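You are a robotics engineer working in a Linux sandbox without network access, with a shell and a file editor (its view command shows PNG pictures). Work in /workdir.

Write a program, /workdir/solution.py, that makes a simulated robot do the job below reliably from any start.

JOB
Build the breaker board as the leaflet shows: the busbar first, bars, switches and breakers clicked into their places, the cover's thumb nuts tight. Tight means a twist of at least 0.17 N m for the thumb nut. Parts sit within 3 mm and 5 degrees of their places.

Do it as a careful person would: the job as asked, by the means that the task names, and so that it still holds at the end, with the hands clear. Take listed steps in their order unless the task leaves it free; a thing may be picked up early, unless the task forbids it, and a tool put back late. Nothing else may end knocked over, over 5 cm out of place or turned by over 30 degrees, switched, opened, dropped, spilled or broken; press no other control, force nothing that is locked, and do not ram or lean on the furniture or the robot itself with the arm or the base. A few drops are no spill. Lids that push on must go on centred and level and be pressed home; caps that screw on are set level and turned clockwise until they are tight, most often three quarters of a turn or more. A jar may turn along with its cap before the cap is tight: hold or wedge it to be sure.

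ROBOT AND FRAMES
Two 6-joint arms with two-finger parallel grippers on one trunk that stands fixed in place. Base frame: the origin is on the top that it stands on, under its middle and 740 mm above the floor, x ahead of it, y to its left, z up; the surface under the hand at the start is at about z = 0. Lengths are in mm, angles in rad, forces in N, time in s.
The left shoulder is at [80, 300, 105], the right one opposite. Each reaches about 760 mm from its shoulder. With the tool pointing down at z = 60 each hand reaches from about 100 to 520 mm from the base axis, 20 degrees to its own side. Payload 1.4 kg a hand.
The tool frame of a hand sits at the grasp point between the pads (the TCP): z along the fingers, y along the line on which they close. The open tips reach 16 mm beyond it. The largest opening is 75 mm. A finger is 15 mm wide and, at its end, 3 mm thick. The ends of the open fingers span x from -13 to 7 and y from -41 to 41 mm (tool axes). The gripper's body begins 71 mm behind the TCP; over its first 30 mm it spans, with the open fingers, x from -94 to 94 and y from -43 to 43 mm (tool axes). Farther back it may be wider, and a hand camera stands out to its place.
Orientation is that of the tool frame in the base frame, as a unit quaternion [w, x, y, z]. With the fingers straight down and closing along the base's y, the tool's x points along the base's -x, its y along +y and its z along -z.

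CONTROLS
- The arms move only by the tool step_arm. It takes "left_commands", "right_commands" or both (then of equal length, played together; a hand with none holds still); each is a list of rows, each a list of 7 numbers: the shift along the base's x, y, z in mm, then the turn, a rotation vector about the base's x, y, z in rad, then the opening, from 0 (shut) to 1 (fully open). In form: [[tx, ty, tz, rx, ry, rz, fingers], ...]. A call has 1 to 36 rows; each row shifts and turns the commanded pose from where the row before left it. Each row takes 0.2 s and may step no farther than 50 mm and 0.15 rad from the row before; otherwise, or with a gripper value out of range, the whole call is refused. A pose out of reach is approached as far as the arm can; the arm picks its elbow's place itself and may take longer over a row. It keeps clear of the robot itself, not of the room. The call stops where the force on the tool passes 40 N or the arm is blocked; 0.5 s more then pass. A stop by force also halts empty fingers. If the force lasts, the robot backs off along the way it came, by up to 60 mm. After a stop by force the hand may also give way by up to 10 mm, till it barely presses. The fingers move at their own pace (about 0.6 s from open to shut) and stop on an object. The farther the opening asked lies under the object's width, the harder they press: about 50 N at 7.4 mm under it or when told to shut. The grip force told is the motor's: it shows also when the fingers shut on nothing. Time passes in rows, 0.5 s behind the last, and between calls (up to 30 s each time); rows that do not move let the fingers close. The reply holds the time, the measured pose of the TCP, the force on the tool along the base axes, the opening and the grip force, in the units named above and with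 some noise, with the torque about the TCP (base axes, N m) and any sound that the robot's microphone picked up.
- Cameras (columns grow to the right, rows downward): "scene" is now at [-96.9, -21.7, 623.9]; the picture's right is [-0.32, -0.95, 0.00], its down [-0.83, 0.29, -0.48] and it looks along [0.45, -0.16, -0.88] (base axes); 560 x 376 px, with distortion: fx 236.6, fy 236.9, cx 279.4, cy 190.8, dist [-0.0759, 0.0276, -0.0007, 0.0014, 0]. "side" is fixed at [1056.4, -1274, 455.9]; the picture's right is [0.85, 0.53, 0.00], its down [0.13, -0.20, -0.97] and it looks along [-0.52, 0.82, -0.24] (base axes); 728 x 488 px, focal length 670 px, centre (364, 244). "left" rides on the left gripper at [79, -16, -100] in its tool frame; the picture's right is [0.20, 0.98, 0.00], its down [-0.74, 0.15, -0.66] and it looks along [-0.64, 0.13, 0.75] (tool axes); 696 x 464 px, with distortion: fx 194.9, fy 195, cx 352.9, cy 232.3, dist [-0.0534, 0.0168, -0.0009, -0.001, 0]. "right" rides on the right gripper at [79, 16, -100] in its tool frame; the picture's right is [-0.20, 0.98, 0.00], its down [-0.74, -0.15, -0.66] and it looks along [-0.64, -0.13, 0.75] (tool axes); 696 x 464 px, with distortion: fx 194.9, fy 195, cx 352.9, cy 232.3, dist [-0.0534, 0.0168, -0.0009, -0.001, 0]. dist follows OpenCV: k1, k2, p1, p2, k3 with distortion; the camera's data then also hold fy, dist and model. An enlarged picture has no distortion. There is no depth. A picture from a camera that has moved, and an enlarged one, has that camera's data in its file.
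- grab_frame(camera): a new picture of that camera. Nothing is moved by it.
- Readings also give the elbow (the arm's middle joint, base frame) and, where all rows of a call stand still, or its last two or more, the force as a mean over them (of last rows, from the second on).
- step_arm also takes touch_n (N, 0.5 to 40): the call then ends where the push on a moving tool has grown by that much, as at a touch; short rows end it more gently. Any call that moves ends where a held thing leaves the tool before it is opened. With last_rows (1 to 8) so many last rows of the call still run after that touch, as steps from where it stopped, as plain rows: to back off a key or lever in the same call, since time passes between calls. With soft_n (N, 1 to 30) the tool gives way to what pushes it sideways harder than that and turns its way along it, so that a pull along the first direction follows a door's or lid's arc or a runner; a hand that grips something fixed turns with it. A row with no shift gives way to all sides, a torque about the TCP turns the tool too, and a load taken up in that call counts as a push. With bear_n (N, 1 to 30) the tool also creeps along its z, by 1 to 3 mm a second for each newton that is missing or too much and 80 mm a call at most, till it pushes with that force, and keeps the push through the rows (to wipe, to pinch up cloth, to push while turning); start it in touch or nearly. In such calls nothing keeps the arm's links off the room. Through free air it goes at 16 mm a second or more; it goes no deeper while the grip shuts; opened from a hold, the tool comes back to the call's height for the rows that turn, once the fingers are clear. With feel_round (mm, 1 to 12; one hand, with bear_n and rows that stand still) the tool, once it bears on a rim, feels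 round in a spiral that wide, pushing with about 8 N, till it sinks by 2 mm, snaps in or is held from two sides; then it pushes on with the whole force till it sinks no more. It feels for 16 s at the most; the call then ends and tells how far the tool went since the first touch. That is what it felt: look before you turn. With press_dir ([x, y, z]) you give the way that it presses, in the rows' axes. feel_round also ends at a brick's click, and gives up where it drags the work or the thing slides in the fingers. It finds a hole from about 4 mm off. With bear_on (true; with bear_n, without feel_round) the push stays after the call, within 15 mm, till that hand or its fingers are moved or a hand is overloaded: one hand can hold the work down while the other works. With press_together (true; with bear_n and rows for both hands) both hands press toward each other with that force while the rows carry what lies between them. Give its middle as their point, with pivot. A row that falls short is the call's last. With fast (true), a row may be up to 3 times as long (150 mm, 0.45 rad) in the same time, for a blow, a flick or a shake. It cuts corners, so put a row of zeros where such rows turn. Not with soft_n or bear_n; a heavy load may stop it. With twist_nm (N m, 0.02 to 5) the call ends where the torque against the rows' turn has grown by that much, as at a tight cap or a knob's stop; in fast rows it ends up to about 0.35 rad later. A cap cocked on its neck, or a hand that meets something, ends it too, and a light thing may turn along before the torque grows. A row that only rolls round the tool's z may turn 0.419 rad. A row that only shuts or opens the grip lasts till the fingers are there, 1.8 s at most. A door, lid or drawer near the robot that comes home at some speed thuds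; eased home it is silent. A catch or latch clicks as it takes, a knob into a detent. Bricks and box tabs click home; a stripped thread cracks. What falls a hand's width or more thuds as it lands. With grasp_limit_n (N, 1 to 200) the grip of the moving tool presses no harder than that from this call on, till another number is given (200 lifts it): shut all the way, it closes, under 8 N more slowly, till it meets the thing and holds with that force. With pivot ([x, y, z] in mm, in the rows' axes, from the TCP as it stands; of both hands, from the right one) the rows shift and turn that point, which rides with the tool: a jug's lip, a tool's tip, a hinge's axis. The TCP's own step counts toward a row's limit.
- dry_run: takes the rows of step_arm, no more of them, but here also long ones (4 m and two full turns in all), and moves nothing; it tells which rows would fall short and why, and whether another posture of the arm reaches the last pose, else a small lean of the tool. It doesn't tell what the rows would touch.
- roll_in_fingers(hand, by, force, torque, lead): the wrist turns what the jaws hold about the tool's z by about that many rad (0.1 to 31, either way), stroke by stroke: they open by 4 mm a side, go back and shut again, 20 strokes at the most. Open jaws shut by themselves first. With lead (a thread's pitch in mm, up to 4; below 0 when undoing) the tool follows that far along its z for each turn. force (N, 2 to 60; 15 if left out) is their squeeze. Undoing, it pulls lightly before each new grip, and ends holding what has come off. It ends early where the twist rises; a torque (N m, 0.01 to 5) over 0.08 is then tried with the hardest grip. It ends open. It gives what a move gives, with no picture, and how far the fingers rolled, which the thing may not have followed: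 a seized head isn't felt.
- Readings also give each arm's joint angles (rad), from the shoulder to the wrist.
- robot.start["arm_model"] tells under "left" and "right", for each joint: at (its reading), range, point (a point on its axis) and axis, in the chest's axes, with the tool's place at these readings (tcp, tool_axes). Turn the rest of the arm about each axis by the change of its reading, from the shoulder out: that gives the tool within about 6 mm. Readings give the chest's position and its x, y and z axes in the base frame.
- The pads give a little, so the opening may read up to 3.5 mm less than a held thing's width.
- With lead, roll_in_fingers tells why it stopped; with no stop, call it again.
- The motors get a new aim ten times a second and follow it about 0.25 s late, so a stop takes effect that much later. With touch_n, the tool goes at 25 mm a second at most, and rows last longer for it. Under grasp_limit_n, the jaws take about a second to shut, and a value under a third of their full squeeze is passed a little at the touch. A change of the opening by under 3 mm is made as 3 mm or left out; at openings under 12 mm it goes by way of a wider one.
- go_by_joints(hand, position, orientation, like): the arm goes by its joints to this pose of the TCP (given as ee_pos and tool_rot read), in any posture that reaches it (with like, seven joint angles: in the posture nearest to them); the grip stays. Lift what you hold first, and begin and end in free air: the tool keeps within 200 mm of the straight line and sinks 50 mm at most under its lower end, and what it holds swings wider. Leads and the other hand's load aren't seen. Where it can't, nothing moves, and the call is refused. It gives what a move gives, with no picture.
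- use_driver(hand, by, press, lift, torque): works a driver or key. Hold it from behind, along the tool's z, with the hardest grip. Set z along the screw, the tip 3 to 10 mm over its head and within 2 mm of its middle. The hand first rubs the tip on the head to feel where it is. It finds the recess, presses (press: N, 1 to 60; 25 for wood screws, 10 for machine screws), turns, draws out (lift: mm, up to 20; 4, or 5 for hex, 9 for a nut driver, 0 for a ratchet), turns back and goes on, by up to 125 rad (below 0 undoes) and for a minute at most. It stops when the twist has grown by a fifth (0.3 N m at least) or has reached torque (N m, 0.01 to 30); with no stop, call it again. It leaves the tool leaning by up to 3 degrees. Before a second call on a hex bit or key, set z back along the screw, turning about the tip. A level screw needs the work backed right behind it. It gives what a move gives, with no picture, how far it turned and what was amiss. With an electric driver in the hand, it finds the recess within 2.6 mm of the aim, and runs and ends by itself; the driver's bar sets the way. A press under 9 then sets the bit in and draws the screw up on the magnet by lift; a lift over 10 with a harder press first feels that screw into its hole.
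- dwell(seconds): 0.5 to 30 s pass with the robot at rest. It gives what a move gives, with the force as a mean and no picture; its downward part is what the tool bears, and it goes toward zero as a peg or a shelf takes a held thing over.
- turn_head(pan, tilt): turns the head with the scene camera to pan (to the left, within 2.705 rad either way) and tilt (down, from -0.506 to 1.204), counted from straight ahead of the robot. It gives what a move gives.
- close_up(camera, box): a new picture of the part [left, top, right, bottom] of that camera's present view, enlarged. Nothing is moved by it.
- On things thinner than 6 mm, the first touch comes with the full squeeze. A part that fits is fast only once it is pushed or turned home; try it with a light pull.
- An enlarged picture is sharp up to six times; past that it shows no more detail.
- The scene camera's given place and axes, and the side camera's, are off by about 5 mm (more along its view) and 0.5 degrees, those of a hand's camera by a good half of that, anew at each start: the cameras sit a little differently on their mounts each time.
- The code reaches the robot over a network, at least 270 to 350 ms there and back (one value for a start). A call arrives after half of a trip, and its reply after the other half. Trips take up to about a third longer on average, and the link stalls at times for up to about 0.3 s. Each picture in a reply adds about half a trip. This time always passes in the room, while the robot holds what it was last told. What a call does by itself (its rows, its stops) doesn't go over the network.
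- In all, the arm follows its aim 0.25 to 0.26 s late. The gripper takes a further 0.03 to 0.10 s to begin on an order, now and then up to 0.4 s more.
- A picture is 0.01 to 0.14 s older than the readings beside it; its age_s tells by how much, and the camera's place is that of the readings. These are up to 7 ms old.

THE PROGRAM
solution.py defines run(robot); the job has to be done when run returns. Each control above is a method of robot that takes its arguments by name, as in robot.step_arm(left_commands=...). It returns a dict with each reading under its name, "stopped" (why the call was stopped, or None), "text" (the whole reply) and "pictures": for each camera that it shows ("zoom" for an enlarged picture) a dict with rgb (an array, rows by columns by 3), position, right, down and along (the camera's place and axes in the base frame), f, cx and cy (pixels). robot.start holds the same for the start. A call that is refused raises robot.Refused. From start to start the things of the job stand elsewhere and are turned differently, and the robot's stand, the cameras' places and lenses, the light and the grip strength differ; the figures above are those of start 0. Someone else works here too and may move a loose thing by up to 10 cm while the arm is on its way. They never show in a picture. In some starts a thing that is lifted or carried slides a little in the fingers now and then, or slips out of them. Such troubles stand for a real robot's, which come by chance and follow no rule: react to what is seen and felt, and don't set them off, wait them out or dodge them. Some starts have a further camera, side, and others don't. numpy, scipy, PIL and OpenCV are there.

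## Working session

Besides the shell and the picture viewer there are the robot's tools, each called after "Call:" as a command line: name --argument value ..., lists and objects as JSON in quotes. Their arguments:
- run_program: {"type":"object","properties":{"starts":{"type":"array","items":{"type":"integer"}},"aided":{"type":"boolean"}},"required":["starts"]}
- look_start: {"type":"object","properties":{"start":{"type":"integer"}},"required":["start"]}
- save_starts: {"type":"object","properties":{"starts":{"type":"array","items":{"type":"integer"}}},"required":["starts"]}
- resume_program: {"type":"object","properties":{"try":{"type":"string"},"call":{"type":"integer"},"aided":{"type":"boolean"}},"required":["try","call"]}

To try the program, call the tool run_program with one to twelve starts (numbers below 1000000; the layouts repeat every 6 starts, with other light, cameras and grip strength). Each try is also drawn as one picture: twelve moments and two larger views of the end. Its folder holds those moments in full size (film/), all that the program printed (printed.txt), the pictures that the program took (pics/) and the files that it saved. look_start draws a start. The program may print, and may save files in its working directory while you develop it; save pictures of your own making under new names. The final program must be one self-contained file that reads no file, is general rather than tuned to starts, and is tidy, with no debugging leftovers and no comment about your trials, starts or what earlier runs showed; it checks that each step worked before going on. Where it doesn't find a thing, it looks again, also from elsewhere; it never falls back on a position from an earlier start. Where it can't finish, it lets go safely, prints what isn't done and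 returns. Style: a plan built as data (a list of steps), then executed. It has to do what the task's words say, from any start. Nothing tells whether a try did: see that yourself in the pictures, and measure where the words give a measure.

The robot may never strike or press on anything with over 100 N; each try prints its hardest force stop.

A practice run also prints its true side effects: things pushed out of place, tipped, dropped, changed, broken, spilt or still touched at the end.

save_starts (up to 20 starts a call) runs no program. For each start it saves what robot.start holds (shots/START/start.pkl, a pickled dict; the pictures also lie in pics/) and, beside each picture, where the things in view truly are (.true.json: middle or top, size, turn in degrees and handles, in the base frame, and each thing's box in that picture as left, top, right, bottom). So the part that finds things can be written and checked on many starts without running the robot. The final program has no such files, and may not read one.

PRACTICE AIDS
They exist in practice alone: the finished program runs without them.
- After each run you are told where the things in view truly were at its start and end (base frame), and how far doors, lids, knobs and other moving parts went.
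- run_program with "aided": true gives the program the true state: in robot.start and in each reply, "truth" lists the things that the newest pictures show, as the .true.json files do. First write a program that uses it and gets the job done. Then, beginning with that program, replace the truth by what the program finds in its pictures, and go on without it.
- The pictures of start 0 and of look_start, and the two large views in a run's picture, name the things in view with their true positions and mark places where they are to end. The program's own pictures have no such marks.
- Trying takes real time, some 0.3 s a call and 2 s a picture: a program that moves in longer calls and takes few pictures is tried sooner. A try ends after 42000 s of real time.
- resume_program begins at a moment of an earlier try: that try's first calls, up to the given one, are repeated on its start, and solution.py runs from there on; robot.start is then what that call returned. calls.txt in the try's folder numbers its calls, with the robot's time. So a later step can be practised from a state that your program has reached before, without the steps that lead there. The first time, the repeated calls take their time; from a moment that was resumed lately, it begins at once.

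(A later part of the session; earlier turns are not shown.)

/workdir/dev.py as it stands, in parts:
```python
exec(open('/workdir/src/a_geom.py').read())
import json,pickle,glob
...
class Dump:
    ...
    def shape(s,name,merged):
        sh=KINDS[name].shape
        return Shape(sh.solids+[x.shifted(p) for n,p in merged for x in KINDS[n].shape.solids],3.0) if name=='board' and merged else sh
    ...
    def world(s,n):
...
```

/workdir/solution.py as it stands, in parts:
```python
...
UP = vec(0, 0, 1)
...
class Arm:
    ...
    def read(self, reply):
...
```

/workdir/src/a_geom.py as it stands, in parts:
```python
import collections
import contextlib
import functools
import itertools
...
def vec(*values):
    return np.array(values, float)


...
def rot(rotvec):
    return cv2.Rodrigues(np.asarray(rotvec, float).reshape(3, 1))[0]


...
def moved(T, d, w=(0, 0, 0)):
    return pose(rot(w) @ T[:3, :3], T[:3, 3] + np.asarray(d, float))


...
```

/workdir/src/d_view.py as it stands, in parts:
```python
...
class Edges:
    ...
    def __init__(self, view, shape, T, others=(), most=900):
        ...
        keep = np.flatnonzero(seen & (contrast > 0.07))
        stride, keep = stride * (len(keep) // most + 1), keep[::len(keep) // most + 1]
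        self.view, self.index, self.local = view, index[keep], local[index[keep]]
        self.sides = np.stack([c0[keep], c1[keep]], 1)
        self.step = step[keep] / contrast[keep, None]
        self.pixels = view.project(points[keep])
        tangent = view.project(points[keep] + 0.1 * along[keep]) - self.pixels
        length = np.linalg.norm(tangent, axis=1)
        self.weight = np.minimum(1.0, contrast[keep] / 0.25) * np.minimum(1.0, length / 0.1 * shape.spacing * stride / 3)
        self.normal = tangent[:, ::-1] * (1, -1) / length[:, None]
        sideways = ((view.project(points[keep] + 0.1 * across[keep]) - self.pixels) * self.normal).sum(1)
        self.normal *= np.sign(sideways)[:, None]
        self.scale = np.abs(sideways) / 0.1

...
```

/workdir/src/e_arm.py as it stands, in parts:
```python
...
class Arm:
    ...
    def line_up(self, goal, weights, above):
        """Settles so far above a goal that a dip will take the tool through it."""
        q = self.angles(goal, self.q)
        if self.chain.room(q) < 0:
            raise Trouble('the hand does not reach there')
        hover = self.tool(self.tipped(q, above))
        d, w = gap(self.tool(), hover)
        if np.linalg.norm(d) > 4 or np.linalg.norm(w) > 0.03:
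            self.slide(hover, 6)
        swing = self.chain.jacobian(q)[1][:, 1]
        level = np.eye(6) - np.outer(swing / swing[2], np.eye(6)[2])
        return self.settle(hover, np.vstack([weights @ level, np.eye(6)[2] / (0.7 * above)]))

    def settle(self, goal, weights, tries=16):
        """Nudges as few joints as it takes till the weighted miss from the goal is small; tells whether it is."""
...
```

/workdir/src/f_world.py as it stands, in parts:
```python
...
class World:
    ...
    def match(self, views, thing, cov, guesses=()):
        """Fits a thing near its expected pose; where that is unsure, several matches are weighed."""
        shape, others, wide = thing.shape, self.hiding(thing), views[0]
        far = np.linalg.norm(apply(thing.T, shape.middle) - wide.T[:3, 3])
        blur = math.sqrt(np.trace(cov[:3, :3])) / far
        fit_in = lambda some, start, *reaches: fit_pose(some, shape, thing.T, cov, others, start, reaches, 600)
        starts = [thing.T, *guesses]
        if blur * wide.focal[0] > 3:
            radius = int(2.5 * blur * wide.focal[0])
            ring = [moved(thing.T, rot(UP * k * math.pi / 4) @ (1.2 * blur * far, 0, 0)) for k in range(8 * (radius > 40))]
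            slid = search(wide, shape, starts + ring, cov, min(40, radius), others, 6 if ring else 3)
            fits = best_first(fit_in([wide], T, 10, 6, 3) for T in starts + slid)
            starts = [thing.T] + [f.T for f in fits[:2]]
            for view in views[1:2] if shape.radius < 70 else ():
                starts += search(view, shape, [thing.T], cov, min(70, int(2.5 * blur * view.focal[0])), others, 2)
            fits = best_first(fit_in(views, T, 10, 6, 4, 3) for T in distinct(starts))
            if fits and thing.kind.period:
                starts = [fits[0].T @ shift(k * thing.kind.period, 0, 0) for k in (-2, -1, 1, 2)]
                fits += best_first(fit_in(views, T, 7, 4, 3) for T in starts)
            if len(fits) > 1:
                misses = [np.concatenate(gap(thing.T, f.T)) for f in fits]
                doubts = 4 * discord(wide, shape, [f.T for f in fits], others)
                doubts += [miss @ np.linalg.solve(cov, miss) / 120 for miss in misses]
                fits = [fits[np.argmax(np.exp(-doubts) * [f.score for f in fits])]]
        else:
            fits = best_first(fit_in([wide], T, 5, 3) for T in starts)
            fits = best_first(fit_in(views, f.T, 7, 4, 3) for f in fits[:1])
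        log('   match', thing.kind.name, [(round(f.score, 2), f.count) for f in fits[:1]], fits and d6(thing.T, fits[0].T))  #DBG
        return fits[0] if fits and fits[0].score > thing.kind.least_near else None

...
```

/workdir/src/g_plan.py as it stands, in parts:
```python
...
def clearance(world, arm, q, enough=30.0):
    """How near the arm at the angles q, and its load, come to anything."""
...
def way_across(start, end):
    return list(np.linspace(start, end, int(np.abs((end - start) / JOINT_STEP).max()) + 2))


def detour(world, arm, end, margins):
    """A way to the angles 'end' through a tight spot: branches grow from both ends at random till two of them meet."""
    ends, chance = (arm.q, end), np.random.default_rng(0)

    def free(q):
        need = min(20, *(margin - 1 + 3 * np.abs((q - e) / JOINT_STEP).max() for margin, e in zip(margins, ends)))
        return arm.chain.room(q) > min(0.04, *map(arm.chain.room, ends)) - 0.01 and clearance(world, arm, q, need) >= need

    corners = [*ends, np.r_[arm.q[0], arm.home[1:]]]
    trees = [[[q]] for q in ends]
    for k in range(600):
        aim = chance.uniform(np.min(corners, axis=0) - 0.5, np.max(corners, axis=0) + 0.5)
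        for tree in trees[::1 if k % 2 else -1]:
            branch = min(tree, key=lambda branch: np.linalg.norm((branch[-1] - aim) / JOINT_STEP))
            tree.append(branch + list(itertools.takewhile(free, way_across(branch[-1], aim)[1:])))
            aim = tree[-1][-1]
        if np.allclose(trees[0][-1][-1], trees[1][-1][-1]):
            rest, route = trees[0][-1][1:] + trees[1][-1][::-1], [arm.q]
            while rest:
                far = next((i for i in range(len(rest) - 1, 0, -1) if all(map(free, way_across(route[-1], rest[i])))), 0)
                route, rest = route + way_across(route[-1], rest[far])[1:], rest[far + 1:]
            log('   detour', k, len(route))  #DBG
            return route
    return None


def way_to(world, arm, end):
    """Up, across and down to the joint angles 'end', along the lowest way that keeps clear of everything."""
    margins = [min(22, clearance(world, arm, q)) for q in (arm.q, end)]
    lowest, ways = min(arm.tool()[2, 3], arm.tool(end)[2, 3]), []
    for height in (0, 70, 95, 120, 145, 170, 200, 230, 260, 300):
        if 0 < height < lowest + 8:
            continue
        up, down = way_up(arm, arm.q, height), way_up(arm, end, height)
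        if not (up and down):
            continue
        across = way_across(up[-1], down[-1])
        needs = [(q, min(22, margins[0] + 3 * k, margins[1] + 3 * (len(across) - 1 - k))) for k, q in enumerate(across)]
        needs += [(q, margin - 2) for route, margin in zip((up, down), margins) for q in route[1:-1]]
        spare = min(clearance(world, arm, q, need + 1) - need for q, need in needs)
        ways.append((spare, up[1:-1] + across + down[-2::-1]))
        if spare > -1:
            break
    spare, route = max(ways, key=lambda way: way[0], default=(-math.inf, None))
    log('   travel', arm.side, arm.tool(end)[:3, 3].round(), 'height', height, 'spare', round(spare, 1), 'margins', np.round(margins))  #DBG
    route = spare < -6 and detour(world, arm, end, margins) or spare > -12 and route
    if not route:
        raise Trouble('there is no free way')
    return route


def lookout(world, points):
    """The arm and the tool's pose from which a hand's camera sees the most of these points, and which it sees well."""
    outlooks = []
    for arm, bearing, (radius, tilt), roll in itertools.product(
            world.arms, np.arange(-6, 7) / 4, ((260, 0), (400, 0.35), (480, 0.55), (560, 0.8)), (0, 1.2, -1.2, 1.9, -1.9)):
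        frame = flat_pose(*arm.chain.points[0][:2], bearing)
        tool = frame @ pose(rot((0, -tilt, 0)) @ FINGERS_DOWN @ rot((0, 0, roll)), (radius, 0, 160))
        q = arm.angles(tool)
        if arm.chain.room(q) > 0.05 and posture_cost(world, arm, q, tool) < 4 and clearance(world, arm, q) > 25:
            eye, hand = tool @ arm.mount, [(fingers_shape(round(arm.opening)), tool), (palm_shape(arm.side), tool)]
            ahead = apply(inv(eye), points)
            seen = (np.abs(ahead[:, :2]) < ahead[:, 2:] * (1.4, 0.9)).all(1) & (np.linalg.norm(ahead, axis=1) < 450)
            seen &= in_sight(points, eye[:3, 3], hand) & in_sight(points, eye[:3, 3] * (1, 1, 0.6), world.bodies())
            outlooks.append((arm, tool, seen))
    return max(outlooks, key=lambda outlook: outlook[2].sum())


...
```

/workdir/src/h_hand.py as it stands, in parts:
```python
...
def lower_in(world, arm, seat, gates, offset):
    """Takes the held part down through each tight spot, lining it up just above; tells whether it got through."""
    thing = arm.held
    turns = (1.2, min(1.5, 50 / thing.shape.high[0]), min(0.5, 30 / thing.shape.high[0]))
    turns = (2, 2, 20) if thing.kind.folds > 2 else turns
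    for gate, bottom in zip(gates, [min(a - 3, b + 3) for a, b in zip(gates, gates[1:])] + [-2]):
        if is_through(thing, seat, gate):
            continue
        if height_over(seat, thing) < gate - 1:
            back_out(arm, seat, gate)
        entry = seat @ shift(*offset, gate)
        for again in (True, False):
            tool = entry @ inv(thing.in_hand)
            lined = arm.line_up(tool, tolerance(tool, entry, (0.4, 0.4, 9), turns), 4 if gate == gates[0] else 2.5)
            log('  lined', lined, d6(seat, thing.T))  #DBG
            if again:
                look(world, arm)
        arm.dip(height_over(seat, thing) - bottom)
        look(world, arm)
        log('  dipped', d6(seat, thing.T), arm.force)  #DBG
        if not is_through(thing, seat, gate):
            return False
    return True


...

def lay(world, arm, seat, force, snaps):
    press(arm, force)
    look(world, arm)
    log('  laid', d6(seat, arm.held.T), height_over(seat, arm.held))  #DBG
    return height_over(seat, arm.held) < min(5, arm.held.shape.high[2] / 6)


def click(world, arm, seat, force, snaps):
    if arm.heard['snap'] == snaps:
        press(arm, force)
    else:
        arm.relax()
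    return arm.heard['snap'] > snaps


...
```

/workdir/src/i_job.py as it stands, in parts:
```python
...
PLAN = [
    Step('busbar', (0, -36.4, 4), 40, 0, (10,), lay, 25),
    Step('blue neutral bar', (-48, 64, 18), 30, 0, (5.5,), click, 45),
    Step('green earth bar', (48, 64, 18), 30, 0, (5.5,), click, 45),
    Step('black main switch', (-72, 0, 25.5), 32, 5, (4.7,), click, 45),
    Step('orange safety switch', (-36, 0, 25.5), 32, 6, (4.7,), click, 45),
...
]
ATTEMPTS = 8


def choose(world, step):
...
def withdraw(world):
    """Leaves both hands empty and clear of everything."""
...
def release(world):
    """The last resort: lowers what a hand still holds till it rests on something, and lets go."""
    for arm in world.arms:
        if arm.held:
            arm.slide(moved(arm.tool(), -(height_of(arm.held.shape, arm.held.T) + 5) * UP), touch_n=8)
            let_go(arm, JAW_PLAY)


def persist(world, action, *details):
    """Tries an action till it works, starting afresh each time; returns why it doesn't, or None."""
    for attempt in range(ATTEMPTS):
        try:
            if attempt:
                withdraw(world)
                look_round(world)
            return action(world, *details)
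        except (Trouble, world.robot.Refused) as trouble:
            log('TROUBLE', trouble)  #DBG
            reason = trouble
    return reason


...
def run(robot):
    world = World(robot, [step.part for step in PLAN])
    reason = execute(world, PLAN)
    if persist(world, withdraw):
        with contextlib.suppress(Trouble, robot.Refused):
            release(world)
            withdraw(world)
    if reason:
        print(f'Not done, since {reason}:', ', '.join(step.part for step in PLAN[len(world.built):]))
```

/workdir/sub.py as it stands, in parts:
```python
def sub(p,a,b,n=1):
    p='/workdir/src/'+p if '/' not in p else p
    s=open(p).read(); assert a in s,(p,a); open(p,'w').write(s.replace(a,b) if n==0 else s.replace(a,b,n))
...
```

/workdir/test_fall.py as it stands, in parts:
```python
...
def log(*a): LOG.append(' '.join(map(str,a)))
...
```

```bash
cd /workdir && for n in 632 1361 1626 1639 1673; do sed -n ${n}p solution.py; done; cat > /tmp/e.py <<'E'
from sub import *
sub('a_geom.py','import collections\n','''"""Builds the breaker board: busbar, bars, switches and breakers, the cover and its thumb nuts.

The head's camera finds the parts by fitting models of their edges to its picture. The hands' cameras then measure
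each part, the board and the arms' own errors from close by. The job is the list PLAN at the end of this file; each
step takes a part, brings it to its place, fastens it and checks it, and is begun afresh if anything goes wrong.
"""

import collections
''')
sub('d_view.py','''        self.weight = np.minimum(1.0, contrast[keep] / 0.25) * np.minimum(1.0, length / 0.1 * shape.spacing * stride / 3)
''','''        stretch = length / 0.1 * shape.spacing * stride
        self.weight = np.minimum(1.0, contrast[keep] / 0.25) * np.minimum(1.0, stretch / 3)
''')
sub('f_world.py','''            ring = [moved(thing.T, rot(UP * k * math.pi / 4) @ (1.2 * blur * far, 0, 0)) for k in range(8 * (radius > 40))]
''','''            aside = vec(1.2 * blur * far, 0, 0)
            ring = [moved(thing.T, rot(UP * k * math.pi / 4) @ aside) for k in range(8) if radius > 40]
''')
sub('g_plan.py','''        return arm.chain.room(q) > min(0.04, *map(arm.chain.room, ends)) - 0.01 and clearance(world, arm, q, need) >= need
''','''        return arm.chain.room(q) > room and clearance(world, arm, q, need) >= need
''')
sub('g_plan.py','''    ends, chance = (arm.q, end), np.random.default_rng(0)
''','''    ends, chance = (arm.q, end), np.random.default_rng(0)
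    room = min(0.04, *map(arm.chain.room, ends)) - 0.01
''')
sub('g_plan.py','''            rest, route = trees[0][-1][1:] + trees[1][-1][::-1], [arm.q]
            while rest:
                far = next((i for i in range(len(rest) - 1, 0, -1) if all(map(free, way_across(route[-1], rest[i])))), 0)
                route, rest = route + way_across(route[-1], rest[far])[1:], rest[far + 1:]
            log('   detour', k, len(route))  #DBG
            return route
    return None
''','''            log('   detour', k)  #DBG
            return straightened(trees[0][-1] + trees[1][-1][::-1], free)
    return None
''')
sub('g_plan.py','''def detour(world''','''def straightened(route, free):
    """The route with its corners cut wherever the shorter way is free."""
    done, rest = route[:1], route[1:]
    while rest:
        far = next((i for i in range(len(rest) - 1, 0, -1) if all(map(free, way_across(done[-1], rest[i])))), 0)
        done, rest = done + way_across(done[-1], rest[far])[1:], rest[far + 1:]
    return done


def detour(world''')
sub('g_plan.py','''    route = spare < -6 and detour(world, arm, end, margins) or spare > -12 and route
    if not route:
''','''    if spare < -6:
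        route = detour(world, arm, end, margins) or (route if spare > -12 else None)
    if route is None:
''')
sub('g_plan.py','''    outlooks = []
    for arm, bearing, (radius, tilt), roll in itertools.product(
            world.arms, np.arange(-6, 7) / 4, ((260, 0), (400, 0.35), (480, 0.55), (560, 0.8)), (0, 1.2, -1.2, 1.9, -1.9)):
''','''    outlooks, reaches, rolls = [], ((260, 0), (400, 0.35), (480, 0.55), (560, 0.8)), (0, 1.2, -1.2, 1.9, -1.9)
    for arm, bearing, (radius, tilt), roll in itertools.product(world.arms, np.arange(-6, 7) / 4, reaches, rolls):
''')
sub('h_hand.py','''            lined = arm.line_up(tool''','''            arm.line_up(tool''')
sub('h_hand.py',"log('  lined', lined, ","log('  lined', ")
sub('e_arm.py','''        return self.settle(hover, np.vstack(''','''        self.settle(hover, np.vstack(''')
sub('i_job.py','''ATTEMPTS = 8
''','''ATTEMPTS = 8
FAILURES = (Trouble, ValueError, RuntimeError, cv2.error)   # the libraries raise these on a picture of no use
''')
sub('i_job.py','except (Trouble, world.robot.Refused) as trouble:','except (*FAILURES, world.robot.Refused) as trouble:')
sub('i_job.py','''    if persist(world, withdraw):
        with contextlib.suppress(Trouble, robot.Refused):
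            release(world)
            withdraw(world)
''','''    if persist(world, withdraw):
        try:
            release(world)
            withdraw(world)
        except (*FAILURES, robot.Refused) as trouble:
            print(f'The hands are not clear, since {trouble}.')
''')
sub('a_geom.py','import contextlib\n','')
sub('h_hand.py','''def lay(world, arm, seat, force, snaps):
''','''def lay(world, arm, seat, force, snaps):
    """Fastens a part that just lies in its place; tells whether it is seen to be all the way down."""
''')
sub('h_hand.py','''def click(world, arm, seat, force, snaps):
''','''def click(world, arm, seat, force, snaps):
    """Fastens a part that has a catch; tells whether one more click than 'snaps' has been heard."""
''')
E
PYTHONPATH=. python3 /tmp/e.py; ./mk final; awk 'length>120{print FILENAME": "FNR": "length}' solution.py; python3 test_fall.py "[12,19,53,16]" | cut -c1-150
```

```text
        self.weight = np.minimum(1.0, contrast[keep] / 0.25) * np.minimum(1.0, length / 0.1 * shape.spacing * stride / 3)
            ring = [moved(thing.T, rot(UP * k * math.pi / 4) @ (1.2 * blur * far, 0, 0)) for k in range(8 * (radius > 40))]
        return arm.chain.room(q) > min(0.04, *map(arm.chain.room, ends)) - 0.01 and clearance(world, arm, q, need) >= need
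                far = next((i for i in range(len(rest) - 1, 0, -1) if all(map(free, way_across(route[-1], rest[i])))), 0)
            world.arms, np.arange(-6, 7) / 4, ((260, 0), (400, 0.35), (480, 0.55), (560, 0.8)), (0, 1.2, -1.2, 1.9, -1.9)):
12 L 1 yellow [116. 168.] [ 0. -1.  0.] moves 3 detours [['87']] low spare ['-30.6'] ok {} 11s
19 L 2 yellow [419.  32.] [ 0. -1.  0.] moves 2 detours [['37']] low spare ['-28.4'] ok {} 6s
16 L 5 yellow [ 78. 152.] [ 0. -1.  0.] moves 3 detours [] low spare [] ok {} 11s
53 L 0 blue b [287. 191.] [1. 0. 0.] moves 2 detours [['9']] low spare ['-37.2'] ok {} 3s
```

```bash
cd /workdir && ls && wc -l solution.py && python -c "import ast;ast.parse(open('solution.py').read())" && grep -c DBG solution.py; md5sum solution.py
```

```text
__pycache__
bench.py
board.pkl
board2.pkl
board3.pkl
cal.pkl
dev.py
dump.py
exp
found12.pkl
found13.pkl
found14.pkl
found15.pkl
found16.pkl
found17.pkl
fr.npy
fr.py
fr2.py
kin_test.py
lg
mk
models_dev.py
mont.py
o1.txt
o2.txt
orbit.pkl
pics
runs
shots
show.py
solution.py
src
src_bak1
src_bak2
src_bak3
src_bak4
src_bak5
src_bak6
src_old
start0
stats.py
sub.py
t.py
t2.py
t3.py
test_fall.py
test_find.py
test_find2.py
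test_plan.py
2177 solution.py
0
b8f7ec1b50d19b98fe3780a05fe01baf  solution.py
```

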